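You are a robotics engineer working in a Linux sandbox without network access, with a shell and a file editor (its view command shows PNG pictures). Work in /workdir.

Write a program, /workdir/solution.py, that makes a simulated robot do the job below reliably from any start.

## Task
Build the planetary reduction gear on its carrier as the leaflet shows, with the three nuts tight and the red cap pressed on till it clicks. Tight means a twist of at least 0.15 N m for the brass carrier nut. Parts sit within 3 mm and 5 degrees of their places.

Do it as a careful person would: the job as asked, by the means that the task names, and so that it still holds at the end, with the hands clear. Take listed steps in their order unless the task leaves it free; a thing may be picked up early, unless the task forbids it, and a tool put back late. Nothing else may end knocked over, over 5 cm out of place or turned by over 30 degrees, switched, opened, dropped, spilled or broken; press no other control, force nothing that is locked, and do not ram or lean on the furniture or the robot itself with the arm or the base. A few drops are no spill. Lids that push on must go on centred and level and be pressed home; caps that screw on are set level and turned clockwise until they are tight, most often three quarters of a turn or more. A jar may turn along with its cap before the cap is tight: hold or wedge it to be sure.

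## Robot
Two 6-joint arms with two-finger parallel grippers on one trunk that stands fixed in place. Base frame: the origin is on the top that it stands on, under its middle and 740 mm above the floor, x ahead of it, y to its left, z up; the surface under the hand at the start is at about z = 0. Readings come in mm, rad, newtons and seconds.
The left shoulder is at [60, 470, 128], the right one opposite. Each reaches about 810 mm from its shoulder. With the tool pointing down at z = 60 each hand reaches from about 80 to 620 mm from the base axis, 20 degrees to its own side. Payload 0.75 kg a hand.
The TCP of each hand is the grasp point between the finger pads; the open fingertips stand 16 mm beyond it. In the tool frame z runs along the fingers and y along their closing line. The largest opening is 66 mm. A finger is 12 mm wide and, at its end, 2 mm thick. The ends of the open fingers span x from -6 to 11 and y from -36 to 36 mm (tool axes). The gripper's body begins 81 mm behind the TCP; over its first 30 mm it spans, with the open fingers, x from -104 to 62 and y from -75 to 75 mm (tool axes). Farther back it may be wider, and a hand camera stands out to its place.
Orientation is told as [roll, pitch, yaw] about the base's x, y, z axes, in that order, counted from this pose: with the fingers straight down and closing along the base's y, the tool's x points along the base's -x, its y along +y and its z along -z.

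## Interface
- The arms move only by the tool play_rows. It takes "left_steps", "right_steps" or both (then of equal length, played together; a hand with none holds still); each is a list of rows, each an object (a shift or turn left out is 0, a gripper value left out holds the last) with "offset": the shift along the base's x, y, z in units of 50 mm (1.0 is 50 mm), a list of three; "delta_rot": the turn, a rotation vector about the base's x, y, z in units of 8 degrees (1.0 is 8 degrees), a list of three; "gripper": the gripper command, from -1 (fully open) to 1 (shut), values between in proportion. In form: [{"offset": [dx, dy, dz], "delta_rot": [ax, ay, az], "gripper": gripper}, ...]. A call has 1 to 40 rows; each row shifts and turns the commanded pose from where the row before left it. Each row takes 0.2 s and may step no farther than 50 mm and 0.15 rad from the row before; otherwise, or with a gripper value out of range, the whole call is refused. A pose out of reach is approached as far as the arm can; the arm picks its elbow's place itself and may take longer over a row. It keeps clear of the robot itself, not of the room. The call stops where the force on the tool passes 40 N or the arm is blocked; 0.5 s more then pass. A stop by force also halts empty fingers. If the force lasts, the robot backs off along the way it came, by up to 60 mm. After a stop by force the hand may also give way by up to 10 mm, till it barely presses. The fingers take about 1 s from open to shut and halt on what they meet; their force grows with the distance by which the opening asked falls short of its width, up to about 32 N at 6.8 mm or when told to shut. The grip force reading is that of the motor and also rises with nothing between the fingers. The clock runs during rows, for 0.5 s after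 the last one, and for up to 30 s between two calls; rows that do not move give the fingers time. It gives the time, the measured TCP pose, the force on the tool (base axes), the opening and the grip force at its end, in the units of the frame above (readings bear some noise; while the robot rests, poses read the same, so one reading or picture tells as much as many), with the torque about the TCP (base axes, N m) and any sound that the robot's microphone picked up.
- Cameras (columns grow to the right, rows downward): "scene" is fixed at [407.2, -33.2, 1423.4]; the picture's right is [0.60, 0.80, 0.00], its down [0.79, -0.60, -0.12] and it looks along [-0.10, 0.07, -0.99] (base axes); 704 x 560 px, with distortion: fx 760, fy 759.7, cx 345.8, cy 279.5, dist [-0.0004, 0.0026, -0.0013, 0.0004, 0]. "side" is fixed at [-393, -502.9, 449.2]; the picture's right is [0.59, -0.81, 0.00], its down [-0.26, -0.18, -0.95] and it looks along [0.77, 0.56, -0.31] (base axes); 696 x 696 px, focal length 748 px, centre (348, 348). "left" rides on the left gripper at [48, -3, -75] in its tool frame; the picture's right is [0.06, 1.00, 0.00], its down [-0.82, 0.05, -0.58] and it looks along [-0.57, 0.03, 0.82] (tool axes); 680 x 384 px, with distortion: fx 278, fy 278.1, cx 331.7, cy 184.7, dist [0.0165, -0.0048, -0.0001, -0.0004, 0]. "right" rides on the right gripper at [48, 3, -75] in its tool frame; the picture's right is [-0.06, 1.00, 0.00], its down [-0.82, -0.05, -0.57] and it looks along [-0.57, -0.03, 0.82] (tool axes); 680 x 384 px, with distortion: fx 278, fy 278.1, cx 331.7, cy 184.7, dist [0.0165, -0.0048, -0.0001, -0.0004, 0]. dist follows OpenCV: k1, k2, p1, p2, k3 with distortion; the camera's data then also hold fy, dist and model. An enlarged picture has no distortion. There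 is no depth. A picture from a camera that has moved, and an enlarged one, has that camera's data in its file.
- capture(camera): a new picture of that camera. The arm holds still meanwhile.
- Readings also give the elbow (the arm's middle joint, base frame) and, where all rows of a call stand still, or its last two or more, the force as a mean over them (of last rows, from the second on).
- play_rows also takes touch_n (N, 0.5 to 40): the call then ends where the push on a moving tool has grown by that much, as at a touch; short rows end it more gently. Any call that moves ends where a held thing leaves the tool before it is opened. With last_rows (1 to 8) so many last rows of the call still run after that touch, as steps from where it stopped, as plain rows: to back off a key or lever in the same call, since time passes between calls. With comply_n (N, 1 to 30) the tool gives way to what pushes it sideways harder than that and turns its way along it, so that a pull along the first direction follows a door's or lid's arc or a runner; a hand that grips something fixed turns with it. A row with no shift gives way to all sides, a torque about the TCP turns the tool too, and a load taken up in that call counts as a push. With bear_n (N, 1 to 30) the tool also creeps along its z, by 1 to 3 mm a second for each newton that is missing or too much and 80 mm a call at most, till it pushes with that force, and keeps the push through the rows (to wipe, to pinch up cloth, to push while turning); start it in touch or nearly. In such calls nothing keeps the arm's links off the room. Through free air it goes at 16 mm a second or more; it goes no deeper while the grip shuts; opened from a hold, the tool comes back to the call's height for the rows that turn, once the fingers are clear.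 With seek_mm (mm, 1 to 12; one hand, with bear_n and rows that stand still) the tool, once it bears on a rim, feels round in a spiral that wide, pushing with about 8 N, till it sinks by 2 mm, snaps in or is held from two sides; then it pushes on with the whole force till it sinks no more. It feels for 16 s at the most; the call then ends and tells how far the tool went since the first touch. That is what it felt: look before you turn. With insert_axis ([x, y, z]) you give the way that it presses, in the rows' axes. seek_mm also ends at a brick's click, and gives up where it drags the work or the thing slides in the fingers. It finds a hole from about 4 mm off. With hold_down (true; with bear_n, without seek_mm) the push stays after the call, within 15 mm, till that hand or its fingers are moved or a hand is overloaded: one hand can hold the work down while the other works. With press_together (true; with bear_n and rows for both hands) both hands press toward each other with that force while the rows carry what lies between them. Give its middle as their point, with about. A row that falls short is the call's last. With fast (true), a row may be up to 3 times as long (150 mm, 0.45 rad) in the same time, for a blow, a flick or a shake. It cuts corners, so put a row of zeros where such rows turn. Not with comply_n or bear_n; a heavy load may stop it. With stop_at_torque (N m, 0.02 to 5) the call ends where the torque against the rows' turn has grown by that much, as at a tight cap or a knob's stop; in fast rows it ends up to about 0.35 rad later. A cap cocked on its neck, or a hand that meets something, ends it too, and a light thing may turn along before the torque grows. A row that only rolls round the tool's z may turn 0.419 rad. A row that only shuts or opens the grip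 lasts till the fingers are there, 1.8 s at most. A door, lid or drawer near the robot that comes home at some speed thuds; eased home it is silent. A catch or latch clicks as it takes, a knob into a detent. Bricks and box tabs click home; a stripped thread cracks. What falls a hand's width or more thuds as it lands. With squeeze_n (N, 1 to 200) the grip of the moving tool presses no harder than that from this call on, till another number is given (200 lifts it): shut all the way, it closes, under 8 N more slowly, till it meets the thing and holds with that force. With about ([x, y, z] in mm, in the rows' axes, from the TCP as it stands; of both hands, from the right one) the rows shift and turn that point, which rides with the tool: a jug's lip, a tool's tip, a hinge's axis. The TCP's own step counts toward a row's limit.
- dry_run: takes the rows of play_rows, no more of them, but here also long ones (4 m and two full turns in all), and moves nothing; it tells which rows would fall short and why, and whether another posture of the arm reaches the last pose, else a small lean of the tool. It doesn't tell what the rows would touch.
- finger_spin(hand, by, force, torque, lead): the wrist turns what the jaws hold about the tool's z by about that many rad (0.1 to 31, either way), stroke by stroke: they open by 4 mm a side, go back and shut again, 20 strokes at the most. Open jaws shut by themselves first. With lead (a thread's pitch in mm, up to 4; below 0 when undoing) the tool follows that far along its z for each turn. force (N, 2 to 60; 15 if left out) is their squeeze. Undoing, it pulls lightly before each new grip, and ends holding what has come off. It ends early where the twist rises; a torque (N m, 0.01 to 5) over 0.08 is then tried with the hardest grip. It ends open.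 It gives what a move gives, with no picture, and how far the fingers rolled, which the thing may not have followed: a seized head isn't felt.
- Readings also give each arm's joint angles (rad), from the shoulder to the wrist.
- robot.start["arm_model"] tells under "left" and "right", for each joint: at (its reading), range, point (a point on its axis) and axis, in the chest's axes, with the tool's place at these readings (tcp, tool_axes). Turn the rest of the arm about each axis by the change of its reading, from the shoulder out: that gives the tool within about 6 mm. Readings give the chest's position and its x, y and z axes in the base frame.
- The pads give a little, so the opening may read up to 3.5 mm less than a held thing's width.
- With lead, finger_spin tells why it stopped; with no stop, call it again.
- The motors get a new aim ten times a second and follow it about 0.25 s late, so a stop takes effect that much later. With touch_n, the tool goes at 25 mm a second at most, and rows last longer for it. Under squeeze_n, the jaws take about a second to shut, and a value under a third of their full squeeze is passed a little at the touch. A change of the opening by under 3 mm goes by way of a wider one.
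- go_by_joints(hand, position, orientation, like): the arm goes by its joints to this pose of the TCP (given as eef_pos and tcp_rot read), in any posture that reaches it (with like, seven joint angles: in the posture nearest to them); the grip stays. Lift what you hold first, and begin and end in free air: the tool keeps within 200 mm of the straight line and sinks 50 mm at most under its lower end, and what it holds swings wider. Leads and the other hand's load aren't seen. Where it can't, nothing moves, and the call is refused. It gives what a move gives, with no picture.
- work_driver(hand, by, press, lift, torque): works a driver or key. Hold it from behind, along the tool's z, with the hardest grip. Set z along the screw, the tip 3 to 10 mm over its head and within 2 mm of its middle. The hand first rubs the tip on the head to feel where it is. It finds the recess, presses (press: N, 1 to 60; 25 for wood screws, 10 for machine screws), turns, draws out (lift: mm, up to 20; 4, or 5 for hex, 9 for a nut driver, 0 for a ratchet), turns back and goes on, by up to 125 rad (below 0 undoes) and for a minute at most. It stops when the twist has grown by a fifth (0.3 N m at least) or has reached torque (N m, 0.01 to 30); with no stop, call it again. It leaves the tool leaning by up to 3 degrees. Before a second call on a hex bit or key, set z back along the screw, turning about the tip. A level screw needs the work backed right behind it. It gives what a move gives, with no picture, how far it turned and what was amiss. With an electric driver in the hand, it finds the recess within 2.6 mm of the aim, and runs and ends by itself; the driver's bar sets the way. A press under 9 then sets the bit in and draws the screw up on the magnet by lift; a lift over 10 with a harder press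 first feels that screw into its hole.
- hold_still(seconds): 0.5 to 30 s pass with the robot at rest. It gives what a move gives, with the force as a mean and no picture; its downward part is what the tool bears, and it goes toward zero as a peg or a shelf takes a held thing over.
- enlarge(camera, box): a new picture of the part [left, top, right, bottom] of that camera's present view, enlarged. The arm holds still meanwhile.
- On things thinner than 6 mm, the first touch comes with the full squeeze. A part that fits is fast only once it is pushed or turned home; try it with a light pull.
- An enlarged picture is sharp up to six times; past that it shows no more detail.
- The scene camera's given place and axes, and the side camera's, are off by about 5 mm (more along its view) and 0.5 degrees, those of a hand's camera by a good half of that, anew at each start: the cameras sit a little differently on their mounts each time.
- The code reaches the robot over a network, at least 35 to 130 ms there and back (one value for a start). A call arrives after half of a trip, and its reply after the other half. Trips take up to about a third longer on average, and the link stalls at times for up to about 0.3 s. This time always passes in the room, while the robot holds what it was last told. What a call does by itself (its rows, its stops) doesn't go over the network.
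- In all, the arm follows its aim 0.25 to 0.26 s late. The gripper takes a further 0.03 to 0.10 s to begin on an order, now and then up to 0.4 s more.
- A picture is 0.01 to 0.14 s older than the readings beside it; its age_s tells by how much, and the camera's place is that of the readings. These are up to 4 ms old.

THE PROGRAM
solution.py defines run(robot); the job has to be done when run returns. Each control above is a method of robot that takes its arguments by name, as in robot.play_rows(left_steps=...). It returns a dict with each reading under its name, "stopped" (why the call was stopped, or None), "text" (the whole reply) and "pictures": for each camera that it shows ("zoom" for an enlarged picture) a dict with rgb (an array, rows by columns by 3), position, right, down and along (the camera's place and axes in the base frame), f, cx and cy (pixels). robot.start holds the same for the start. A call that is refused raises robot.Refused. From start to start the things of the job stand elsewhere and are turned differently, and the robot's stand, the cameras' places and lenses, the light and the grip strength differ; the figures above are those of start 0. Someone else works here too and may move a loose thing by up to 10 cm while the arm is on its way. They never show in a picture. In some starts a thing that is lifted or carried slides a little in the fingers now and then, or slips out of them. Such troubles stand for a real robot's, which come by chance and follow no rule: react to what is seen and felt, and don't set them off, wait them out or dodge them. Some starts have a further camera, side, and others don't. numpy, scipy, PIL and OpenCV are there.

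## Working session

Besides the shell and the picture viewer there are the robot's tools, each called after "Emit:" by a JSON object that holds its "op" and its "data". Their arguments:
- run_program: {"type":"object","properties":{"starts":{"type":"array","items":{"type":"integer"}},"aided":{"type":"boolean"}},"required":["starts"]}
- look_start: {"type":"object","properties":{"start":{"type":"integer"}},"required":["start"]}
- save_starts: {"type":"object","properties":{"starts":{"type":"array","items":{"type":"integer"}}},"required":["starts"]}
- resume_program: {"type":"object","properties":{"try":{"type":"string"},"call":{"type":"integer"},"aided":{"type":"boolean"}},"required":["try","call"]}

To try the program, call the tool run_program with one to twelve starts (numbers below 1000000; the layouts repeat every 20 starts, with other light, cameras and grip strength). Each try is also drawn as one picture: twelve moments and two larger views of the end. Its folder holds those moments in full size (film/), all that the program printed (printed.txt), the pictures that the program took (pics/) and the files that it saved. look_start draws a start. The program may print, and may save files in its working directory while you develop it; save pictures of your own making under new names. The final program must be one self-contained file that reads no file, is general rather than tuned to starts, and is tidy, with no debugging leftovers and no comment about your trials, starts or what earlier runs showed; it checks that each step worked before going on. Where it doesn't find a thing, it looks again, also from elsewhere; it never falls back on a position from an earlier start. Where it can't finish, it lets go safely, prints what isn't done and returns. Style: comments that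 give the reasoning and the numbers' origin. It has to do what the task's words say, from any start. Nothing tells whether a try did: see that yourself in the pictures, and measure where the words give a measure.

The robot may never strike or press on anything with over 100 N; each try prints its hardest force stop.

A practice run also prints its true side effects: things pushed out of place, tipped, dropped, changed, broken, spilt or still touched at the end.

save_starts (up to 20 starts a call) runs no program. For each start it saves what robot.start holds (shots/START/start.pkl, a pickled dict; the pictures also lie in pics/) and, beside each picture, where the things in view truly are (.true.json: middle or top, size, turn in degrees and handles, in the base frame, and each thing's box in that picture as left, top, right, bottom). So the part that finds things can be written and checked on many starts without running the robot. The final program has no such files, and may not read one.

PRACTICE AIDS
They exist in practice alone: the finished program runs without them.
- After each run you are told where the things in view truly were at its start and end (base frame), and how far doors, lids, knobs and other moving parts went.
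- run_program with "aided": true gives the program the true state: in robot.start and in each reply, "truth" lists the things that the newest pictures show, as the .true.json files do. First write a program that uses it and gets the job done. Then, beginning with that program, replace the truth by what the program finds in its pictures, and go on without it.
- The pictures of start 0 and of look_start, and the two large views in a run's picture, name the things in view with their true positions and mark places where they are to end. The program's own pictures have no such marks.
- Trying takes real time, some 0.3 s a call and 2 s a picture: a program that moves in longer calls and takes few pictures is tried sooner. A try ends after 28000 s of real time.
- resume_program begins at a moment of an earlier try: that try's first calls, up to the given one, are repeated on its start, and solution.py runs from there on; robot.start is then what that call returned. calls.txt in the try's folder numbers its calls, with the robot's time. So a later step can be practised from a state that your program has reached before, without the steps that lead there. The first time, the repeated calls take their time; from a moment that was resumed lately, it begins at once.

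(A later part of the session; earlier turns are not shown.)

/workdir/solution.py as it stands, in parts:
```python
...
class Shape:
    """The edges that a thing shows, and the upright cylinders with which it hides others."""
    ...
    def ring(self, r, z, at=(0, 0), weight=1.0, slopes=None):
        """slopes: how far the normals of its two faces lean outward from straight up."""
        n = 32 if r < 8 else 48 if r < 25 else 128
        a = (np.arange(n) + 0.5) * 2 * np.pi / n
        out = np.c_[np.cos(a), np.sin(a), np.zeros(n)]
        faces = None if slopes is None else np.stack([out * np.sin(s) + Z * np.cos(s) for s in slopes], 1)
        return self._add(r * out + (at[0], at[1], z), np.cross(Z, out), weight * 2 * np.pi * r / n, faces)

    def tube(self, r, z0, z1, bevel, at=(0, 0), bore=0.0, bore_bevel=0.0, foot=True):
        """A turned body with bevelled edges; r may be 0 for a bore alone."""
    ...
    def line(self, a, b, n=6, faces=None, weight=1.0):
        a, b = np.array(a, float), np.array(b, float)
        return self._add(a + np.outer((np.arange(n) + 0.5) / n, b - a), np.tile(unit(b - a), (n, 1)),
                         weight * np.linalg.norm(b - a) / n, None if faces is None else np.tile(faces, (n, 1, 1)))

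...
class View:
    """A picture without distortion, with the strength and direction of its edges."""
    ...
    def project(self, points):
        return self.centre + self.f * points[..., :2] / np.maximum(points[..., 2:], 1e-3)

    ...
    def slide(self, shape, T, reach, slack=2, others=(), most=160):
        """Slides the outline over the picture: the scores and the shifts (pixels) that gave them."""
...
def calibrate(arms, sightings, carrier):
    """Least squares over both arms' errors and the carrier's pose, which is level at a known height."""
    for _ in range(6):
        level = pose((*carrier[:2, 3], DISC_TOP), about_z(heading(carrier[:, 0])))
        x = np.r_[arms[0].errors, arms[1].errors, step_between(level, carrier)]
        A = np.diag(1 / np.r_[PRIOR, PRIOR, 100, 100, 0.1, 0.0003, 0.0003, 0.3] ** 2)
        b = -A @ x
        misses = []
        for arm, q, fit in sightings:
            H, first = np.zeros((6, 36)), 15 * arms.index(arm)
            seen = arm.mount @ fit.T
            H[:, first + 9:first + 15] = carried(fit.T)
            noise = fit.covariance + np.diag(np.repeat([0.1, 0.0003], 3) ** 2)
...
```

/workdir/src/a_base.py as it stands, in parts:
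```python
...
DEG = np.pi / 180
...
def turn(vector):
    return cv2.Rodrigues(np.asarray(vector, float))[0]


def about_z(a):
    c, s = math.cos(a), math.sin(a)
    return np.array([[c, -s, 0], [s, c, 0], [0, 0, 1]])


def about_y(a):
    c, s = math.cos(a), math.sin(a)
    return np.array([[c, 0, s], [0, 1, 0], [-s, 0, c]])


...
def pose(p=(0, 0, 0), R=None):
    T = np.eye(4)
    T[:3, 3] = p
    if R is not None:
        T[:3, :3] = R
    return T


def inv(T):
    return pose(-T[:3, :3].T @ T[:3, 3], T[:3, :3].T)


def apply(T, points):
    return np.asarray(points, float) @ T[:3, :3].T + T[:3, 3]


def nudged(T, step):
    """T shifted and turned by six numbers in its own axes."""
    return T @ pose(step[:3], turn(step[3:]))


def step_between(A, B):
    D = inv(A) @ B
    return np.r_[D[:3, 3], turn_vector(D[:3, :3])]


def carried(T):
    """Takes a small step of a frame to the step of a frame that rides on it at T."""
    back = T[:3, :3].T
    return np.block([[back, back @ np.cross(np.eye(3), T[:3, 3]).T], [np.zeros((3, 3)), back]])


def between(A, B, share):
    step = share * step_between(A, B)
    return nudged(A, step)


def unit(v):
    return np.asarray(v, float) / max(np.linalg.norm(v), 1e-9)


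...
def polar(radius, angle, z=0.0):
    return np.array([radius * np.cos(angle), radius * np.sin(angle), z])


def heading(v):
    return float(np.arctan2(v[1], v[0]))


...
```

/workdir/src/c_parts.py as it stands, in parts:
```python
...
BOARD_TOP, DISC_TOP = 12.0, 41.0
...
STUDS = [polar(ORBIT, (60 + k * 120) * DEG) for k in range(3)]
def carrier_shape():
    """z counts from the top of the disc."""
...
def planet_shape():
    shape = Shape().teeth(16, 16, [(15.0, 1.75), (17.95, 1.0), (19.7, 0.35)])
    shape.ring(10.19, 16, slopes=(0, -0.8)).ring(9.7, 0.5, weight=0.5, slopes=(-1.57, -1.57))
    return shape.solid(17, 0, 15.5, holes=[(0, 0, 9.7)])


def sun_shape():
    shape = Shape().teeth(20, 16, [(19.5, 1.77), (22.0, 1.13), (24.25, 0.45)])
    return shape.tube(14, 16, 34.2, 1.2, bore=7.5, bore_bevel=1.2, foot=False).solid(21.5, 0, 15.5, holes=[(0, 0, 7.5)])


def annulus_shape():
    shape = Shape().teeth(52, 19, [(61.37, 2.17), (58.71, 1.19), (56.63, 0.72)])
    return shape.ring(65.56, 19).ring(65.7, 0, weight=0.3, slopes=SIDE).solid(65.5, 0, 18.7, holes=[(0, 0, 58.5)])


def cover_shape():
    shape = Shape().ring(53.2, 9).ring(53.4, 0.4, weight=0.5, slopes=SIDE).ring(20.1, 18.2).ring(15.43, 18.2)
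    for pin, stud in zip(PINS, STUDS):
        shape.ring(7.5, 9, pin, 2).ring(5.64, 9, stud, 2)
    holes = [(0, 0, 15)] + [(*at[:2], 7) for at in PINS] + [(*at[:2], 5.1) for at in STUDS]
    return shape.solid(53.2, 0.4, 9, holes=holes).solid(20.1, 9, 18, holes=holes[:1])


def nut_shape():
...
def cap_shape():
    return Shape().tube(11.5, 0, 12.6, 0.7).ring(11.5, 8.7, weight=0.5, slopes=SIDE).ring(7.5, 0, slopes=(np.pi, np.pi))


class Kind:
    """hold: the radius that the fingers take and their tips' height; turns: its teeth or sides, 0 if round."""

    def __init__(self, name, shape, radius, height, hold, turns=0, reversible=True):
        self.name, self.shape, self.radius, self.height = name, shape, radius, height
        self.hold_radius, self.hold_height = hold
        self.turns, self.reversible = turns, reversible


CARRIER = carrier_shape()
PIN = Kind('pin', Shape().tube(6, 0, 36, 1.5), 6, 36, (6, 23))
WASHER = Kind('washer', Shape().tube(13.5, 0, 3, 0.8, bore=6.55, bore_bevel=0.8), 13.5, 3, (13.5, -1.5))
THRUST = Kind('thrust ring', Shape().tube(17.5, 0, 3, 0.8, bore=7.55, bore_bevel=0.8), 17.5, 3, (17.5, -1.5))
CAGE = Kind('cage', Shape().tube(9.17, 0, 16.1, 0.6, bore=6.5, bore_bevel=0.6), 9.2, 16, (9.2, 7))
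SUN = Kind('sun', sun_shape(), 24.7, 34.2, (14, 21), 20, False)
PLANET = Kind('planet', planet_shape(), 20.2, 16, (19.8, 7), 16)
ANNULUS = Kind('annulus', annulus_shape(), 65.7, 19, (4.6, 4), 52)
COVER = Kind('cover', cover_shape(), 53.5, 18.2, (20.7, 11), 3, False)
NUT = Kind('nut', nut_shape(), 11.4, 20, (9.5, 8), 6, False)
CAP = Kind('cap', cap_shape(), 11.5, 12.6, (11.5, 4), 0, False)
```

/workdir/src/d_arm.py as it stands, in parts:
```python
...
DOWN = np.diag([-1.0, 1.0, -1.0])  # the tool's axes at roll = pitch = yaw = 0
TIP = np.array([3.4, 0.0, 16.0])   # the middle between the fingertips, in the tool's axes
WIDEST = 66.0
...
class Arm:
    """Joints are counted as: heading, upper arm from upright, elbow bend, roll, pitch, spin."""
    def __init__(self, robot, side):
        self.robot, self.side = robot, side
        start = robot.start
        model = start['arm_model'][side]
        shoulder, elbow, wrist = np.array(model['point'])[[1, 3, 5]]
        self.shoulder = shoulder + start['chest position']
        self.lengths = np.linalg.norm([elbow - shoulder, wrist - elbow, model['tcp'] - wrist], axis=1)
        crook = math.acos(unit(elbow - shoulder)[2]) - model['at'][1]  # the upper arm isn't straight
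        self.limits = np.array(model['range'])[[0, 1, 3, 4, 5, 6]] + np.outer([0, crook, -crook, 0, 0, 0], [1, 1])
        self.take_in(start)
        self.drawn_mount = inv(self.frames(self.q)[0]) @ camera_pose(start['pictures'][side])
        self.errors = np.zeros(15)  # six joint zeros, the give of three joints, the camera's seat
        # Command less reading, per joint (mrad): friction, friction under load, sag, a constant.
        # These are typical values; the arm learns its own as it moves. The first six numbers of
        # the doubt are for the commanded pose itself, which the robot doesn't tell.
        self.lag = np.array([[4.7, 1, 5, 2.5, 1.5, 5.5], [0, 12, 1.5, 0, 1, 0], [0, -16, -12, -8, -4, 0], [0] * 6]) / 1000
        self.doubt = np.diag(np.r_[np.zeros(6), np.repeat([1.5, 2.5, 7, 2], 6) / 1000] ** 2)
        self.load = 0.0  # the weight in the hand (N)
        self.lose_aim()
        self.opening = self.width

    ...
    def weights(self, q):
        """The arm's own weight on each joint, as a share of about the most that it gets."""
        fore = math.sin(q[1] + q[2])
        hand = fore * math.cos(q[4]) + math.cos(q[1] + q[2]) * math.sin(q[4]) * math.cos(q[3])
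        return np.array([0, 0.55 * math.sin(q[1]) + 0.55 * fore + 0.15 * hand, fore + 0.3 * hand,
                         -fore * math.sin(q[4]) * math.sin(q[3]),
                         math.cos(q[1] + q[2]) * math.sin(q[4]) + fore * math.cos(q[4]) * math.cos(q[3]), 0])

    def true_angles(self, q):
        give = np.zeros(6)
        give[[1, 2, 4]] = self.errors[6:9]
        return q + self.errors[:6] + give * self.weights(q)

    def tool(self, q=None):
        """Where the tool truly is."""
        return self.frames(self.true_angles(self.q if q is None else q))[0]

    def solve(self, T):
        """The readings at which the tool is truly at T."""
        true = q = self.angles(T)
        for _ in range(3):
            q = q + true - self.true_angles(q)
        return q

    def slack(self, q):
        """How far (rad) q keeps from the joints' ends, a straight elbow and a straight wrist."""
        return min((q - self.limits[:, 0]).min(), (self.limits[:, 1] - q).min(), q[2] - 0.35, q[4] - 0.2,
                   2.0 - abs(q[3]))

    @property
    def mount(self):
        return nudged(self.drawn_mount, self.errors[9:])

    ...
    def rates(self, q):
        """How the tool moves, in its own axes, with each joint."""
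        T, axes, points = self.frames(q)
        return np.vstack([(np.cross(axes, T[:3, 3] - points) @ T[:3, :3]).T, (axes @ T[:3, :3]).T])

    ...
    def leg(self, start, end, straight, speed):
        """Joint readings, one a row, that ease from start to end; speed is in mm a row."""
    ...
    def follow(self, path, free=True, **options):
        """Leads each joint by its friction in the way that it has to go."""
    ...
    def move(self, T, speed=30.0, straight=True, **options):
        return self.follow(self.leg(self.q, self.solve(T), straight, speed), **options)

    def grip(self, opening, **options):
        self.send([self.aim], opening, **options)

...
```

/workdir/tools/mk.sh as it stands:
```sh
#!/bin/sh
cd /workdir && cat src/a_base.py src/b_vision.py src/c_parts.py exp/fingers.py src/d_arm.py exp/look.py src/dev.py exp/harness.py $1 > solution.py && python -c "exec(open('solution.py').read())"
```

View /workdir/view/a.png

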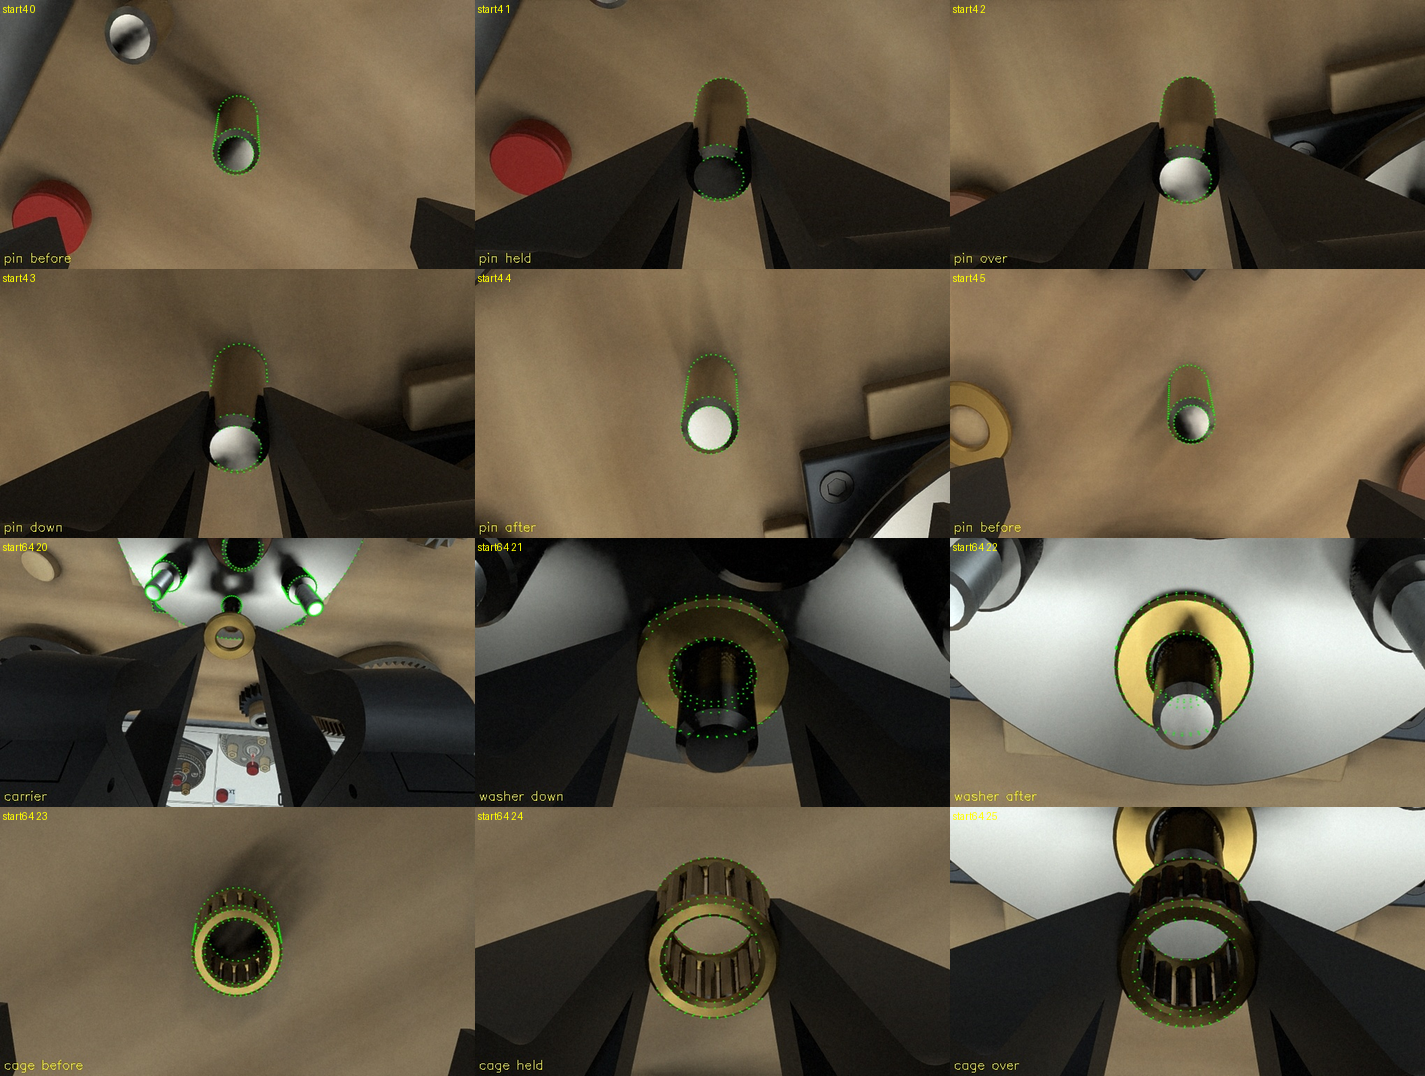

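```bash
cd /workdir; cp -r src exp/src_old
python - <<'E'
import re
s=open('src/d_arm.py').read()
s=s.replace('''        """How far (rad) q keeps from the joints' ends, a straight elbow and a straight wrist."""
        return min((q - self.limits[:, 0]).min(), (self.limits[:, 1] - q).min(), q[2] - 0.35, q[4] - 0.2,
                   2.0 - abs(q[3]))
''','''        """How far (rad) q keeps from the joints' ends, from a straight elbow or wrist, and from
        poking the elbow out to the side, where a wall may be."""
        outward = np.sign(self.shoulder[1]) * math.sin(q[0]) * math.sin(q[1])
        return min((q - self.limits[:, 0]).min(), (self.limits[:, 1] - q).min(), q[2] - 0.35, q[4] - 0.2,
                   2.0 - abs(q[3]), 2 * (0.25 - outward))

    def strain(self, T):
        """A cost that grows as the arm nears the end of its reach, where it is soft and inexact."""
        slack = self.slack(self.solve(T))
        return np.inf if slack < 0.02 else 1.5 * math.exp(-slack / 0.2)
''')
open('src/d_arm.py','w').write(s)
s=open('src/a_base.py').read()
s=s.replace('''def between(A, B, share):
    step = share * step_between(A, B)
    return nudged(A, step)
''','''def between(A, B, share):
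    return nudged(A, share * step_between(A, B))


def moved(T, shift):
    """T shifted in the base's axes."""
    return pose(T[:3, 3] + shift, T[:3, :3])
''')
open('src/a_base.py','w').write(s)
E
cat > src/e_bench.py <<'E'


# --------------------------------------------------------------------------------------------
# Room to move: the hand is a cloud of points, everything else is made of rings and boxes
# --------------------------------------------------------------------------------------------

def lattice(xs, ys, zs):
    return np.array([(x, y, z) for x in xs for y in ys for z in zs], float)


def finger_points(opening, heights):
    """Points round both fingers at these heights over their tips. They taper to 10 x 1.5 mm."""
    one = np.vstack([lattice(np.linspace(-1.7 - 0.352 * s, 8.4 + 0.189 * s, 3 if s < 20 else 4),
                             opening / 2 + np.array([0.096 * s, 1.5 + 0.479 * min(s, 55)]), [16 - s]) for s in heights])
    return np.array([one, one * (1, -1, 1)])


# The fingers' rail, the camera, the bracket opposite it and the wrist, each with some mm to spare
BODY = np.vstack([lattice((-34, 0, 30), np.linspace(-82, 82, 9), (-66,)),
                  lattice((40, 54, 68), (-18, 0, 18), (-66, -95)),
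                  lattice((-64,), (-36, -12, 12, 36), (-98,)), lattice((-88, -110), (-36, -12, 12, 36), (-104,)),
                  lattice((-126,), (-36, 0, 36), (-135,)), lattice((-45, 45), (-45, 0, 45), (-140, -200))])


def hand_points(opening):
    return np.vstack([*finger_points(opening, (0, 3, 7, 12, 18, 25, 33, 43, 55, 68)), BODY])


class Ring:
    def __init__(self, T, inner, outer, z0, z1):
        self.back, self.size = inv(T), (inner, outer, z0, z1)
        self.middle, self.span = apply(T, (0, 0, (z0 + z1) / 2)), math.hypot(outer, (z1 - z0) / 2)

    def distance(self, points):
        P, (inner, outer, z0, z1) = apply(self.back, points), self.size
        r = np.hypot(P[..., 0], P[..., 1])
        side = np.maximum(r - outer, inner - r) if inner else r - outer
        end = np.maximum(P[..., 2] - z1, z0 - P[..., 2])
        return np.where((side > 0) & (end > 0), np.hypot(side, end), np.maximum(side, end))


class Box:
    def __init__(self, T, low, high):
        self.back, self.low, self.high = inv(T), np.array(low, float), np.array(high, float)
        self.middle, self.span = apply(T, (self.low + self.high) / 2), np.linalg.norm(self.high - self.low) / 2

    def distance(self, points):
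        P = apply(self.back, points)
        return np.maximum(P - self.high, self.low - P).max(-1)


def gaps(solids, points):
    """How near each cloud of points comes to each solid: [solid, cloud]."""
    flat = points.reshape(-1, 3)
    low, high = flat.min(0) - 30, flat.max(0) + 30
    near = [s for s in solids if (s.middle + s.span > low).all() and (s.middle - s.span < high).all()]
    return np.array([s.distance(points).min(-1) for s in near] + [np.full(points.shape[:-2], 30.0)])


class Part:
    def __init__(self, kind, T):
        self.kind, self.T = kind, T
        self.seated = False

    @property
    def middle(self):
        return apply(self.T, self.kind.middle)

    def solids(self):
        return [Ring(self.T, *size) for size in self.kind.rings]


class Bench:
    """What stands where. The carrier is fixed to the kit's board, so its pose places the rest."""
    BOARD = np.array([(-78.0, -358.0), (222.0, 372.0)])  # opposite corners in the carrier's axes

    def __init__(self, arms):
        self.arms, self.carrier, self.parts, self.fixtures = arms, None, [], []

    @property
    def ground(self):
        """The carrier's axes, down on the table."""
        return self.carrier @ pose(-DISC_TOP * Z)

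    def past_edge(self, point):
        """How far (mm) a point lies outside the board, and the way out there."""
        p = apply(inv(self.ground), point)[:2]
        beyond = np.r_[self.BOARD[0] - p, p - self.BOARD[1]]
        return beyond.max(), self.ground[:3, :3] @ (-X, -Y, X, Y)[beyond.argmax()]

    def floor(self, point):
        return BOARD_TOP if self.past_edge(point)[0] < 0 else 0.0

    def solids(self, arm, without=None):
        origin = np.eye(4)
        found = [Box(origin, (-500, -1500, -50), (1500, 1500, 0)), Ring(origin, 0, 55, 0, 130), Ring(origin, 0, 25, 0, 500)]
        for other in self.arms:
            base = pose(other.shoulder * (1, 1, 0))
            found += [Ring(base, 0, 108, 0, 8), Ring(base, 0, 65, 0, 330)]
            if other is not arm:
                found.append(Ring(other.tool(), 0, 130, -300, 20))
        if self.carrier is not None:
            ground, disc = self.ground, self.carrier
            found += [Box(ground, (*self.BOARD[0], 0), (*self.BOARD[1], BOARD_TOP)),
                      Box(ground, (-72, -72, 0), (72, 72, 23)),  # the carrier's foot between its cleats
                      Ring(disc, 0, 65.8, -20, 0), Ring(disc, 0, 7, 0, 48.4)]
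            for stud in STUDS:
                found += [Ring(disc @ pose(stud), 0, 7.5, 0, 19.6), Ring(disc @ pose(stud), 0, 4, 0, 42.4)]
            # The leaflet leans back by 30 degrees behind the board, and behind that is the wall.
            found += [Box(ground @ pose(247 * X, about_y(30 * DEG)), (0, -225, 0), (100, 225, 305)),
                      Box(ground, (420, -1500, 0), (1000, 1500, 1000))]
        for part in self.parts + self.fixtures:
            if part is not without:
                found += part.solids()
        return found

    def route(self, arm, goal, held=None, hold=None):
        """Joint readings that rise, cross as low as is safe, and come down to the goal."""
        points = hand_points(arm.width if held else max(arm.opening, arm.width))
        if held:
            points = np.vstack([points, apply(hold, held.kind.points)])
        solids, last = self.solids(arm, held), arm.solve(goal)
        for height in (58, 78, 100, 125, 160, 210):  # no loose part stands higher than 48 mm
            ends = []
            for T, q in ((arm.tool(), arm.q), (goal, last)):
                rise = height - apply(T, points)[:, 2].min()
                if rise > 1:
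                    T = moved(T, rise * Z)
                    for _ in range(30):  # the arm reaches less far higher up
                        if arm.solve(T)[2] < 0.38:
                            T = moved(T, 4 * unit((arm.shoulder - T[:3, 3]) * (1, 1, 0)))
                    q = arm.solve(T)
                ends.append(q)
            across = [apply(arm.tool(ends[0] + share * (ends[1] - ends[0])), points) for share in np.linspace(0, 1, 25)]
            across = np.array(across)
            if gaps(solids, across).min() > 8 and across[..., 2].min() > 53:
                break
        legs = ((arm.q, ends[0], True, 22), (ends[0], ends[1], False, 32 if held else 46), (ends[1], last, True, 20))
        return [q for leg in legs if np.abs(leg[0] - leg[1]).max() > 1e-4 for q in arm.leg(*leg)] or [last]

    def travel(self, arm, goal, held=None, hold=None, **options):
        return arm.follow(self.route(arm, goal, held, hold), **options)

    def park(self, arm):
        side = np.sign(arm.shoulder[1])
        goal = pose((320, 410 * side, 230), about_z(-0.25 * side) @ DOWN)
        if np.linalg.norm(arm.tool()[:3, 3] - goal[:3, 3]) > 40:
            self.travel(arm, goal, opening=WIDEST)

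    def take_turn(self, arm):
        """Only one arm at a time works over the board."""
        for other in self.arms:
            if other is not arm:
                self.park(other)
E
cat > src/f_look.py <<'E'


# --------------------------------------------------------------------------------------------
# Looking with a hand's camera, and learning from the fingers and the carrier where it truly is
# --------------------------------------------------------------------------------------------

def look(arm, centre, size):
    """The hand camera's picture, enlarged round centre so that it is size (mm) high."""
    T = arm.tool() @ arm.mount
    lens = arm.robot.start['pictures'][arm.side]
    frame = np.array(lens['rgb'].shape[1::-1], float)
    P = apply(inv(T), centre)
    half = frame / 2 * np.clip(lens['f'] * size * np.linalg.norm(P) / P[2] ** 2 / frame[1], 1 / 6, 0.99)
    middle = np.clip(np.array([lens['cx'], lens['cy']]) + lens['f'] * P[:2] / P[2], half, frame - half)
    reply = arm.robot.enlarge(camera=arm.side, box=[float(v) for v in (*(middle - half), *(middle + half))])
    view = View(next(iter(reply['pictures'].values())), T)
    mask_fingers(view, arm.mount, arm.width)
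    DEV.view(view, arm)  #dev
    return view


def mask_fingers(view, mount, opening):
    root = lattice((-25, 24), (opening / 2 + 14, opening / 2 + 130), (-40, -52))
    for points in (*finger_points(opening, (0, 55, 75)), root, root * (1, -1, 1)):
        hull = cv2.convexHull(view.project(apply(inv(mount), points)).astype(np.int32))
        cv2.fillConvexPoly(view.blind, hull, 1)
        cv2.polylines(view.blind, [hull], True, 1, int(view.f / 100) + 5)


def sighting_pose(arm, target, distance, R):
    """The tool's pose in which the camera has target this far off, 18 degrees from the tool's z:
    the fingertips begin at 27."""
    return pose(target - R @ (arm.mount[:3, 3] + distance * about_y(-18 * DEG) @ Z), R)


def vantage(bench, arm, target, distance, yaws=(0, 2.9, -2.9)):
    """A clear pose from which the camera looks down on target; None if there is none."""
    across = np.cross(unit((target - arm.shoulder) * (1, 1, 0)), Z)
    solids, points, choices = bench.solids(arm), hand_points(WIDEST), []
    for yaw in yaws:
        for lean in np.arange(-5, 6) * 0.15:
            T = sighting_pose(arm, target, distance, turn(lean * across) @ about_z(yaw) @ DOWN)
            slant = math.acos(unit((T @ arm.mount)[:3, 3] - target)[2])
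            cost = arm.strain(T) + 3 * abs(slant - 0.3) + 0.2 * abs(arm.solve(T)[5] - arm.q[5])
            if np.isfinite(cost) and gaps(solids, apply(T, points)).min() > 20:
                choices.append((cost, T))
    return min(choices, key=lambda choice: choice[0])[1] if choices else None


def shifted(view, T, pixels):
    return moved(T, np.r_[pixels * T[2, 3] / view.f, 0])


def find_fingers(arm):
    """Their tips' edges, as a Fit of the tool's pose."""
    shape = Shape()
    for side in (-1, 1):
        y = arm.width / 2 - 0.12
        outer, near, far = np.array([(8.4, y + 1.49, 16), (8.34, y, 16), (-1.68, y, 16)]) * (1, side, 1)
        shape.line(outer, near, 3).line(near, far, 14)
        shape.line(outer, outer + 25 * np.array([0.189, 0.479 * side, -1]), 30)
        shape.line(far, far + 25 * np.array([-0.352, 0.096 * side, -1]), 30)
    view = look(arm, apply(arm.tool(), TIP), 0.56 * arm.width + 22)
    view.blind[:] = 0
    T = inv(arm.mount)
    scores, shifts = view.slide(shape, T, int(view.f * 0.07), 1 + int(view.f / 500))
    return view.fit(shape, shifted(view, T, shifts[scores.argmax()]), [4, 4, 4, 0.01, 0.01, 0.01], 6)


def find_carrier(view, guess, reach):
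    tries, loose = [], [10, 10, 10, 0.1, 0.1, 0.1]
    yaws, heights = ((0, -0.06, 0.06, -0.12, 0.12), (0, -15, 15)) if reach > 20 else ((0,), (0,))
    for yaw in yaws:
        for height in heights:
            T = inv(view.T) @ guess @ pose(height * Z, about_z(yaw))
            scores, shifts = view.slide(CARRIER, T, int(reach * view.f / T[2, 3]), 3)
            tries.append((scores.max(), shifted(view, T, shifts[scores.argmax()])))
    tries.sort(key=lambda found: -found[0])
    best = max((view.fit(CARRIER, T, loose, 8) for _, T in tries[:4]), key=lambda fit: fit.score)
    return view.fit(CARRIER, best.T, loose, 3)


def calibrate(arms, sightings, carrier):
    """Least squares over both arms' errors and the carrier's pose, which is level at a known height.

    A sighting is (arm, its joints, a Fit of the carrier), or (arm, None, a Fit of its fingers).
    """
    prior = np.r_[[0.05] * 6, [0.002] * 3, [2.5] * 3, [0.005] * 3]  # how large the errors may be
    for round_ in range(6):
        level = pose((*carrier[:2, 3], DISC_TOP), about_z(heading(carrier[:, 0])))
        x = np.r_[arms[0].errors, arms[1].errors, step_between(level, carrier)]
        A = np.diag(1 / np.r_[prior, prior, 100, 100, 0.1, 0.0003, 0.0003, 0.3] ** 2)
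        b = -A @ x
        for arm, q, fit in sightings:
            H, first = np.zeros((6, 36)), 15 * arms.index(arm)
            seen = arm.mount @ fit.T
            H[:, first + 9:first + 15] = carried(fit.T)
            noise = fit.covariance + np.diag(np.repeat([0.1, 0.0003], 3) ** 2)
            if q is None:
                miss = step_between(np.eye(4), seen)
            else:
                joints = carried(seen) @ arm.rates(arm.true_angles(q))
                H[:, first:first + 6] = joints
                H[:, first + 6:first + 9] = (joints * arm.weights(q))[:, [1, 2, 4]]
                H[:, 30:] = -np.eye(6)
                noise = noise + carried(seen) @ np.diag(np.repeat([0.15, 0.001], 3) ** 2) @ carried(seen).T
                miss = step_between(carrier, arm.tool(q) @ seen)
            weight = np.linalg.inv(noise)
            if round_ > 2:  # a sighting that disagrees with the rest counts for less
                weight /= 1 + miss @ weight @ miss / 30
            A += H.T @ weight @ H
            b -= H.T @ weight @ miss
        change = np.linalg.solve(A, b)
        arms[0].errors, arms[1].errors = x[:15] + change[:15], x[15:30] + change[15:30]
        carrier = nudged(carrier, change[30:])
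    return carrier


class Trouble(Exception):
    """Something that the program can't get past."""


# Views of the carrier that differ enough to tell the joints' errors apart:
# distance, and the tool's yaw, pitch and roll from facing it. The right arm has to lean to see it.
STANCES = {'left': [(330, 0, -0.12, 0), (220, -1.2, 0.1, 0), (260, -2.2, -0.1, 0), (280, -0.3, -0.15, -0.45),
                    (300, 0, -0.35, 0), (280, 0.3, -0.15, 0.45), (230, 1.2, 0.1, 0), (200, 0, 0, 0)],
           'right': [(360, 0, -0.25, 0), (400, -0.5, -0.6, 0.2), (330, -0.8, -0.3, 0.4), (280, 0, -0.35, 0),
                     (420, 0.3, -0.6, 0), (330, 0.8, -0.3, -0.4), (230, 0, -0.3, 0)]}


def get_bearings(bench):
    """Finds the carrier and takes out the errors of some degrees in the arms' readings."""
    sightings = []
    carrier = pose((280, 100, DISC_TOP))
    for arm in bench.arms[::-1]:
        side = np.sign(arm.shoulder[1])
        for pitch in (0.5, 0.2, 0.7):  # other backgrounds, should the fingers not stand out
            arm.move(pose((320, 410 * side, 250), about_z(-0.4 * side) @ about_y(pitch) @ DOWN), 45, False)
            for opening in (20, WIDEST):
                arm.grip(opening)
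                fit = find_fingers(arm)
                DEV.note('fingers', arm.side, fit.score)  #dev
                if fit.score > 0.45:
                    sightings.append((arm, None, fit))
                    calibrate(bench.arms, sightings, carrier)
            if sum(seer is arm for seer, _, _ in sightings) >= 2:
                break

    def sight(arm, guess, stance, reach):
        distance, yaw, pitch, roll = stance
        R = about_z(heading(guess[:3, 3] - arm.shoulder) + yaw) @ turn(roll * X) @ about_y(pitch) @ DOWN
        T = sighting_pose(arm, guess[:3, 3], distance, R)
        if not np.isfinite(arm.strain(T)):
            return False
        arm.move(T, 45, False)
        view = look(arm, guess[:3, 3], 150 + 2 * reach)
        fit = find_carrier(view, guess, reach)
        DEV.note('carrier', arm.side, fit.score, step_between(guess, view.T @ fit.T) * (1, 1, 1, 57, 57, 57))  #dev
        if fit.score > 0.35:
            sightings.append((arm, arm.q.copy(), fit))
            bench.carrier = calibrate(bench.arms, sightings, guess)
        return fit.score > 0.35

    left = bench.arms[0]
    places = [moved(carrier, (x, y, 0)) for y in (0, 130, -130, 260) for x in (0, 120)]
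    if not any(sight(left, place, STANCES['left'][0], 80) for place in places):
        raise Trouble('the carrier was not found')
    for arm in bench.arms:
        bench.take_turn(arm)
        seen = int(arm is left)
        for stance in STANCES[arm.side][seen:]:
            seen += sight(arm, bench.carrier, stance, 15 if seen else 70)
        if seen < 3:
            raise Trouble(f'the {arm.side} camera could not make out the carrier')
    DEV.note('errors', *(arm.errors[:6] / DEG for arm in bench.arms), bench.carrier[:3, 3], heading(bench.carrier[:, 0]) / DEG)  #dev
E
python - <<'E'
s=open('/workdir/src/c_parts.py').read()
i=s.index('class Kind:')
s=s[:i]+'''class Kind:
    """rings: its body as (inner radius, outer radius, bottom, top).
    hold: the width that the fingers take, and how high their tips are then.
    turns: how many teeth or sides it has, 0 if it is round.
    weight: in N, where it is enough to bend the arm."""

    def __init__(self, name, shape, rings, hold, turns=0, reversible=True, weight=0.0):
        self.name, self.shape, self.rings = name, shape, rings
        self.width, self.hold_height = hold
        self.turns, self.reversible, self.weight = turns, reversible, weight
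        self.radius, self.height = max(ring[1] for ring in rings), max(ring[3] for ring in rings)
        self.middle = self.height / 2 * Z
        self.points = np.array([polar(outer, a, z) for _, outer, z0, z1 in rings for z in (z0, z1)
                                for a in np.linspace(0, 2 * np.pi, 12 + int(outer / 2), endpoint=False)])


CARRIER = carrier_shape()
PIN = Kind('pin', Shape().tube(6, 0, 36, 1.5), [(0, 6, 0, 36)], (12, 23))
WASHER = Kind('washer', Shape().tube(13.5, 0, 3, 0.8, bore=6.55, bore_bevel=0.8), [(6.5, 13.5, 0, 3)], (27, -1.2))
THRUST = Kind('thrust ring', Shape().tube(17.5, 0, 3, 0.8, bore=7.55, bore_bevel=0.8), [(7.5, 17.5, 0, 3)], (35, -1.2))
CAGE = Kind('cage', Shape().tube(9.17, 0, 16.1, 0.6, bore=6.5, bore_bevel=0.6), [(6.5, 9.2, 0, 16.1)], (18.4, 7))
SUN = Kind('sun', sun_shape(), [(7.5, 24.5, 0, 16), (7.5, 14, 16, 34.2)], (28, 21), 20, False, 1.7)
PLANET = Kind('planet', planet_shape(), [(9.7, 20, 0, 16)], (39.6, 7), 16, True, 0.9)
ANNULUS = Kind('annulus', annulus_shape(), [(56.5, 65.7, 0, 19)], (9.2, 6), 52, True, 4.3)
COVER = Kind('cover', cover_shape(), [(15, 53.5, 0, 9), (15, 20.5, 9, 18.2)], (41, 11.5), 3, False, 5.5)
NUT = Kind('nut', nut_shape(), [(4, 11.2, 0, 20)], (21, 9), 6, False)
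CAP = Kind('cap', cap_shape(), [(0, 11.5, 0, 12.6)], (23, 4), 0, False)
'''
open('/workdir/src/c_parts.py','w').write(s)
E
cat > src/dev.py <<'E'


# ---- development only ----
import pickle as _pk, time as _tm
np.set_printoptions(precision=2, suppress=True, linewidth=220)
class _Rec:
    """Wraps the robot and records every call, with pictures."""
    def __init__(s, robot):
        s._r = robot; s.start = robot.start; s.Refused = robot.Refused; s.n = 0; s.tag = ''; s.clock = robot.start['clock']
        s.f = open('log.pkl', 'wb'); s._put('start', {}, robot.start)
    def _put(s, name, kw, r):
        d = {a: b for a, b in r.items() if a != 'pictures'}
        d['pictures'] = {c: {a: (b if a != 'rgb' else cv2.imencode('.jpg', b[..., ::-1], [cv2.IMWRITE_JPEG_QUALITY, 97, cv2.IMWRITE_JPEG_SAMPLING_FACTOR, cv2.IMWRITE_JPEG_SAMPLING_FACTOR_444])[1]) for a, b in p.items()} for c, p in r.get('pictures', {}).items()}
        _pk.dump({'n': s.n, 'call': name, 'kw': kw, 'r': d, 'tag': s.tag, 'wall': _tm.time(), 'cpu': _tm.process_time()}, s.f); s.f.flush()
        s.clock = r.get('clock', s.clock)
    def __getattr__(s, name):
        fn = getattr(s._r, name)
        def call(**kw):
            r = fn(**kw); s.n += 1; s._put(name, kw, r)
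            if r.get('stopped'): DEV.note('STOPPED', r['stopped'])
            for l in r.get('text', '').split('\n'):
                if 'heard' in l: DEV.note('SOUND', l[l.index('heard'):][:60])
            return r
        return call
class _Dev:
    robot = None; out = None
    def begin(s, robot):
        s.robot = _Rec(robot); s.out = open('out.txt', 'w', buffering=1); s.meta = open('views.pkl', 'wb'); s.t0 = _tm.time(); return s.robot
    def note(s, *a):
        a = [round(float(x), 2) if isinstance(x, (float, np.floating)) else x for x in a]
        if s.out: print(s.robot.n, *a, file=s.out)
        elif getattr(s, 'loud', 0): print(*a)
    def view(s, view, arm):
        if s.out: view.n = s.robot.n; _pk.dump(('view', view.n, view.T, arm.side, arm.mount, arm.width), s.meta); s.meta.flush()
    def mark(s, view, name, T, text=''):
        if s.out: _pk.dump(('mark', view.n, name, T, text), s.meta); s.meta.flush()
DEV = _Dev()
E
cat > tools/build.sh <<'E'
#!/bin/sh
# build.sh [extra.py]: development build;  build.sh final: the tidy program
cd /workdir
if [ "$1" = final ]; then cat src/[a-z]_*.py | grep -v '#dev$' > solution.py
else cat src/[a-z]_*.py src/dev.py $1 > solution.py; fi
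python -c "exec(open('solution.py').read())" && wc -l solution.py
E
chmod +x tools/build.sh
cat > exp/s1.py <<'E'
def run(robot):
    robot=DEV.begin(robot); arms=[Arm(robot,s) for s in('left','right')]; bench=Bench(arms)
    get_bearings(bench); _pk.dump(bench.carrier,open('carrier.pkl','wb')); robot.tag='survey'
    for arm,ys in ((arms[1],(-115,-340)),(arms[0],(115,340))):
        bench.take_turn(arm)
        for k,y in enumerate(ys):
            xs=[-105,-5,95,195]+([295] if abs(y)>200 else [])
            for x in (xs[::-1] if k else xs):
                p=apply(bench.ground,(x,y,15)); T=vantage(bench,arm,p,280)
                if T is None: DEV.note('no vantage',p); continue
                bench.travel(arm,T); DEV.note('tile',x,y,T[:3,3],arm.tool()[:3,3]-T[:3,3],arm.q); look(arm,p,185)
    bench.park(arms[0]); print('wall',round(_tm.time()-DEV.t0),'clock',robot.clock,'cpu',round(_tm.process_time()))
E
tools/build.sh exp/s1.py
```

```text
1034 solution.py
```

Emit:
{"op": "run_program", "data": {"starts": [0,3,9,19]}}

```text
start 0: the program ran to its end; ended at 105 s after 77 calls; force stops 0; side effects: none; picture: runs/012_start0/film.png
truly, at the start (base frame, mm): planet pin middle [500.0, -156.0, 18.0], turned 43.0 degrees; brass planet washer middle [295.0, -5.0, 23.0], turned -90.0 degrees; needle roller cage middle [193.0, 386.0, 20.0], turned 65.0 degrees; planet gear middle [290.0, 464.0, 20.0], turned 129.0 degrees; planet pin middle [184.0, -14.0, 30.0], turned 88.0 degrees; brass planet washer middle [295.0, -63.0, 23.0], turned -90.0 degrees; needle roller cage middle [371.0, 94.0, 20.0], turned 3.0 degrees; planet gear middle [292.0, 381.0, 20.0], turned 65.0 degrees; planet pin middle [376.0, -178.0, 30.0], turned 28.0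 degrees; brass planet washer middle [295.0, -121.0, 23.0], turned -90.0 degrees; needle roller cage middle [154.0, 251.0, 9.0], turned -92.0 degrees; planet gear middle [217.0, 461.0, 20.0], turned 38.0 degrees; copper thrust ring middle [420.0, 85.0, 23.0], turned -90.0 degrees; sun gear middle [420.0, 175.0, 29.0], turned -90.0 degrees; annulus gear middle [397.0, 330.0, 22.0], turned -90.0 degrees; carrier cover middle [403.0, -35.0, 30.0], turned -90.0 degrees
truly, at the end (base frame, mm): planet pin middle [500.0, -156.0, 18.0], turned 43.0 degrees; brass planet washer middle [295.0, -5.0, 23.0], turned -90.0 degrees; needle roller cage middle [193.0, 386.0, 20.0], turned 65.0 degrees; planet gear middle [290.0, 464.0, 20.0], turned 129.0 degrees; planet pin middle [184.0, -14.0, 30.0], turned 88.0 degrees; brass planet washer middle [295.0, -63.0, 23.0], turned -90.0 degrees; needle roller cage middle [371.0, 94.0, 20.0], turned 3.0 degrees; planet gear middle [292.0, 381.0, 20.0], turned 65.0 degrees; planet pin middle [376.0, -178.0, 30.0], turned 28.0 degrees; brass planet washer middle [295.0, -121.0, 23.0], turned -90.0 degrees; needle roller cage middle [154.0, 251.0, 9.0], turned -92.0 degrees; planet gear middle [217.0, 461.0, 20.0], turned 38.0 degrees; copper thrust ring middle [420.0, 85.0, 23.0], turned -90.0 degrees; sun gear middle [420.0, 175.0, 29.0], turned -90.0 degrees; annulus gear middle [397.0, 330.0, 22.0], turned -90.0 degrees; carrier cover middle [403.0, -35.0, 30.0], turned -90.0 degrees
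wall 141 clock 105.4 cpu 3

start 3: the program ran to its end; ended at 108 s after 79 calls; force stops 0; side effects: none; picture: runs/012_start3/film.png
truly, at the start (base frame, mm): planet pin middle [459.0, -216.0, 30.0], turned 15.0 degrees; brass planet washer middle [345.0, -5.0, 23.0], turned -90.0 degrees; needle roller cage middle [280.0, 413.0, 20.0], turned 119.0 degrees; planet gear middle [250.0, 508.0, 17.0], turned -10.0 degrees; planet pin middle [325.0, -191.0, 30.0], turned -110.0 degrees; brass planet washer middle [345.0, -63.0, 23.0], turned -90.0 degrees; needle roller cage middle [368.0, 227.0, 20.0], turned 119.0 degrees; planet gear middle [220.0, 377.0, 18.0], turned 15.0 degrees; planet pin middle [564.0, -109.0, 18.0], turned 143.0 degrees; brass planet washer middle [345.0, -121.0, 23.0], turned -90.0 degrees; needle roller cage middle [403.0, 59.0, 20.0], turned -176.0 degrees; planet gear middle [213.0, 289.0, 15.0], turned -95.0 degrees; copper thrust ring middle [470.0, 85.0, 23.0], turned -90.0 degrees; sun gear middle [455.0, 171.0, 29.0], turned 29.0 degrees; annulus gear middle [447.0, 330.0, 22.0], turned -90.0 degrees; carrier cover middle [453.0, -35.0, 30.0], turned -90.0 degrees
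truly, at the end (base frame, mm): planet pin middle [459.0, -216.0, 30.0], turned 15.0 degrees; brass planet washer middle [345.0, -5.0, 23.0], turned -90.0 degrees; needle roller cage middle [280.0, 413.0, 20.0], turned 119.0 degrees; planet gear middle [250.0, 508.0, 17.0], turned -10.0 degrees; planet pin middle [325.0, -191.0, 30.0], turned -110.0 degrees; brass planet washer middle [345.0, -63.0, 23.0], turned -90.0 degrees; needle roller cage middle [368.0, 227.0, 20.0], turned 119.0 degrees; planet gear middle [220.0, 377.0, 18.0], turned 15.0 degrees; planet pin middle [564.0, -109.0, 18.0], turned 143.0 degrees; brass planet washer middle [345.0, -121.0, 23.0], turned -90.0 degrees; needle roller cage middle [403.0, 59.0, 20.0], turned -176.0 degrees; planet gear middle [213.0, 289.0, 15.0], turned -95.0 degrees; copper thrust ring middle [470.0, 85.0, 23.0], turned -90.0 degrees; sun gear middle [455.0, 171.0, 29.0], turned 29.0 degrees; annulus gear middle [447.0, 330.0, 22.0], turned -90.0 degrees; carrier cover middle [453.0, -35.0, 30.0], turned -90.0 degrees
wall 150 clock 107.9 cpu 3

start 9: the program ran to its end; ended at 108 s after 79 calls; force stops 0; side effects: none; picture: runs/012_start9/film.png
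truly, at the start (base frame, mm): planet pin middle [450.0, -258.0, 6.0], turned 177.0 degrees; brass planet washer middle [345.0, -5.0, 23.0], turned -90.0 degrees; needle roller cage middle [418.0, 194.0, 20.0], turned -171.0 degrees; planet gear middle [212.0, 387.0, 15.0], turned 1.0 degrees; planet pin middle [235.0, -225.0, 30.0], turned 90.0 degrees; brass planet washer middle [345.0, -63.0, 23.0], turned -90.0 degrees; needle roller cage middle [258.0, 390.0, 20.0], turned -75.0 degrees; planet gear middle [203.0, 323.0, 8.0], turned -40.0 degrees; planet pin middle [197.0, 93.0, 6.0], turned -83.0 degrees; brass planet washer middle [345.0, -121.0, 23.0], turned -90.0 degrees; needle roller cage middle [305.0, 490.0, 20.0], turned -6.0 degrees; planet gear middle [236.0, 479.0, 20.0], turned -17.0 degrees; copper thrust ring middle [470.0, 85.0, 23.0], turned -90.0 degrees; sun gear middle [470.0, 175.0, 29.0], turned -90.0 degrees; annulus gear middle [440.0, 289.0, 22.0], turned -1.0 degrees; carrier cover middle [453.0, -35.0, 30.0], turned -90.0 degrees
truly, at the end (base frame, mm): planet pin middle [450.0, -258.0, 6.0], turned 177.0 degrees; brass planet washer middle [345.0, -5.0, 23.0], turned -90.0 degrees; needle roller cage middle [418.0, 194.0, 20.0], turned -171.0 degrees; planet gear middle [212.0, 387.0, 15.0], turned 1.0 degrees; planet pin middle [235.0, -225.0, 30.0], turned 90.0 degrees; brass planet washer middle [345.0, -63.0, 23.0], turned -90.0 degrees; needle roller cage middle [258.0, 390.0, 20.0], turned -75.0 degrees; planet gear middle [203.0, 323.0, 8.0], turned -40.0 degrees; planet pin middle [197.0, 93.0, 6.0], turned -83.0 degrees; brass planet washer middle [345.0, -121.0, 23.0], turned -90.0 degrees; needle roller cage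 middle [305.0, 490.0, 20.0], turned -6.0 degrees; planet gear middle [236.0, 479.0, 20.0], turned -17.0 degrees; copper thrust ring middle [470.0, 85.0, 23.0], turned -90.0 degrees; sun gear middle [470.0, 175.0, 29.0], turned -90.0 degrees; annulus gear middle [440.0, 289.0, 22.0], turned -1.0 degrees; carrier cover middle [453.0, -35.0, 30.0], turned -90.0 degrees
wall 148 clock 107.6 cpu 3

start 19: the program ran to its end; ended at 100 s after 79 calls; force stops 0; side effects: none; picture: runs/012_start19/film.png
truly, at the start (base frame, mm): planet pin middle [547.0, -162.0, 18.0], turned -149.0 degrees; brass planet washer middle [345.0, -55.0, 23.0], turned -90.0 degrees; needle roller cage middle [181.0, 197.0, 8.0], turned -18.0 degrees; planet gear middle [193.0, 107.0, 8.0], turned 28.0 degrees; planet pin middle [411.0, -280.0, 30.0], turned 148.0 degrees; brass planet washer middle [345.0, -113.0, 23.0], turned -90.0 degrees; needle roller cage middle [189.0, 3.0, 8.0], turned -166.0 degrees; planet gear middle [388.0, 408.0, 20.0], turned -133.0 degrees; planet pin middle [206.0, -35.0, 6.0], turned 103.0 degrees; brass planet washer middle [345.0, -171.0, 23.0], turned -90.0 degrees; needle roller cage middle [401.0, 119.0, 20.0], turned -33.0 degrees; planet gear middle [308.0, 392.0, 20.0], turned -99.0 degrees; copper thrust ring middle [470.0, 35.0, 23.0], turned -90.0 degrees; sun gear middle [470.0, 125.0, 29.0], turned -90.0 degrees; annulus gear middle [447.0, 280.0, 22.0], turned -90.0 degrees; carrier cover middle [453.0, -85.0, 30.0], turned -90.0 degrees
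truly, at the end (base frame, mm): planet pin middle [547.0, -162.0, 18.0], turned -149.0 degrees; brass planet washer middle [345.0, -55.0, 23.0], turned -90.0 degrees; needle roller cage middle [181.0, 197.0, 8.0], turned -18.0 degrees; planet gear middle [193.0, 107.0, 8.0], turned 28.0 degrees; planet pin middle [411.0, -280.0, 30.0], turned 148.0 degrees; brass planet washer middle [345.0, -113.0, 23.0], turned -90.0 degrees; needle roller cage middle [189.0, 3.0, 8.0], turned -166.0 degrees; planet gear middle [388.0, 408.0, 20.0], turned -133.0 degrees; planet pin middle [206.0, -35.0, 6.0], turned 103.0 degrees; brass planet washer middle [345.0, -171.0, 23.0], turned -90.0 degrees; needle roller cage middle [401.0, 119.0, 20.0], turned -33.0 degrees; planet gear middle [308.0, 392.0, 20.0], turned -99.0 degrees; copper thrust ring middle [470.0, 35.0, 23.0], turned -90.0 degrees; sun gear middle [470.0, 125.0, 29.0], turned -90.0 degrees; annulus gear middle [447.0, 280.0, 22.0], turned -90.0 degrees; carrier cover middle [453.0, -85.0, 30.0], turned -90.0 degrees
wall 141 clock 99.7 cpu 4
```

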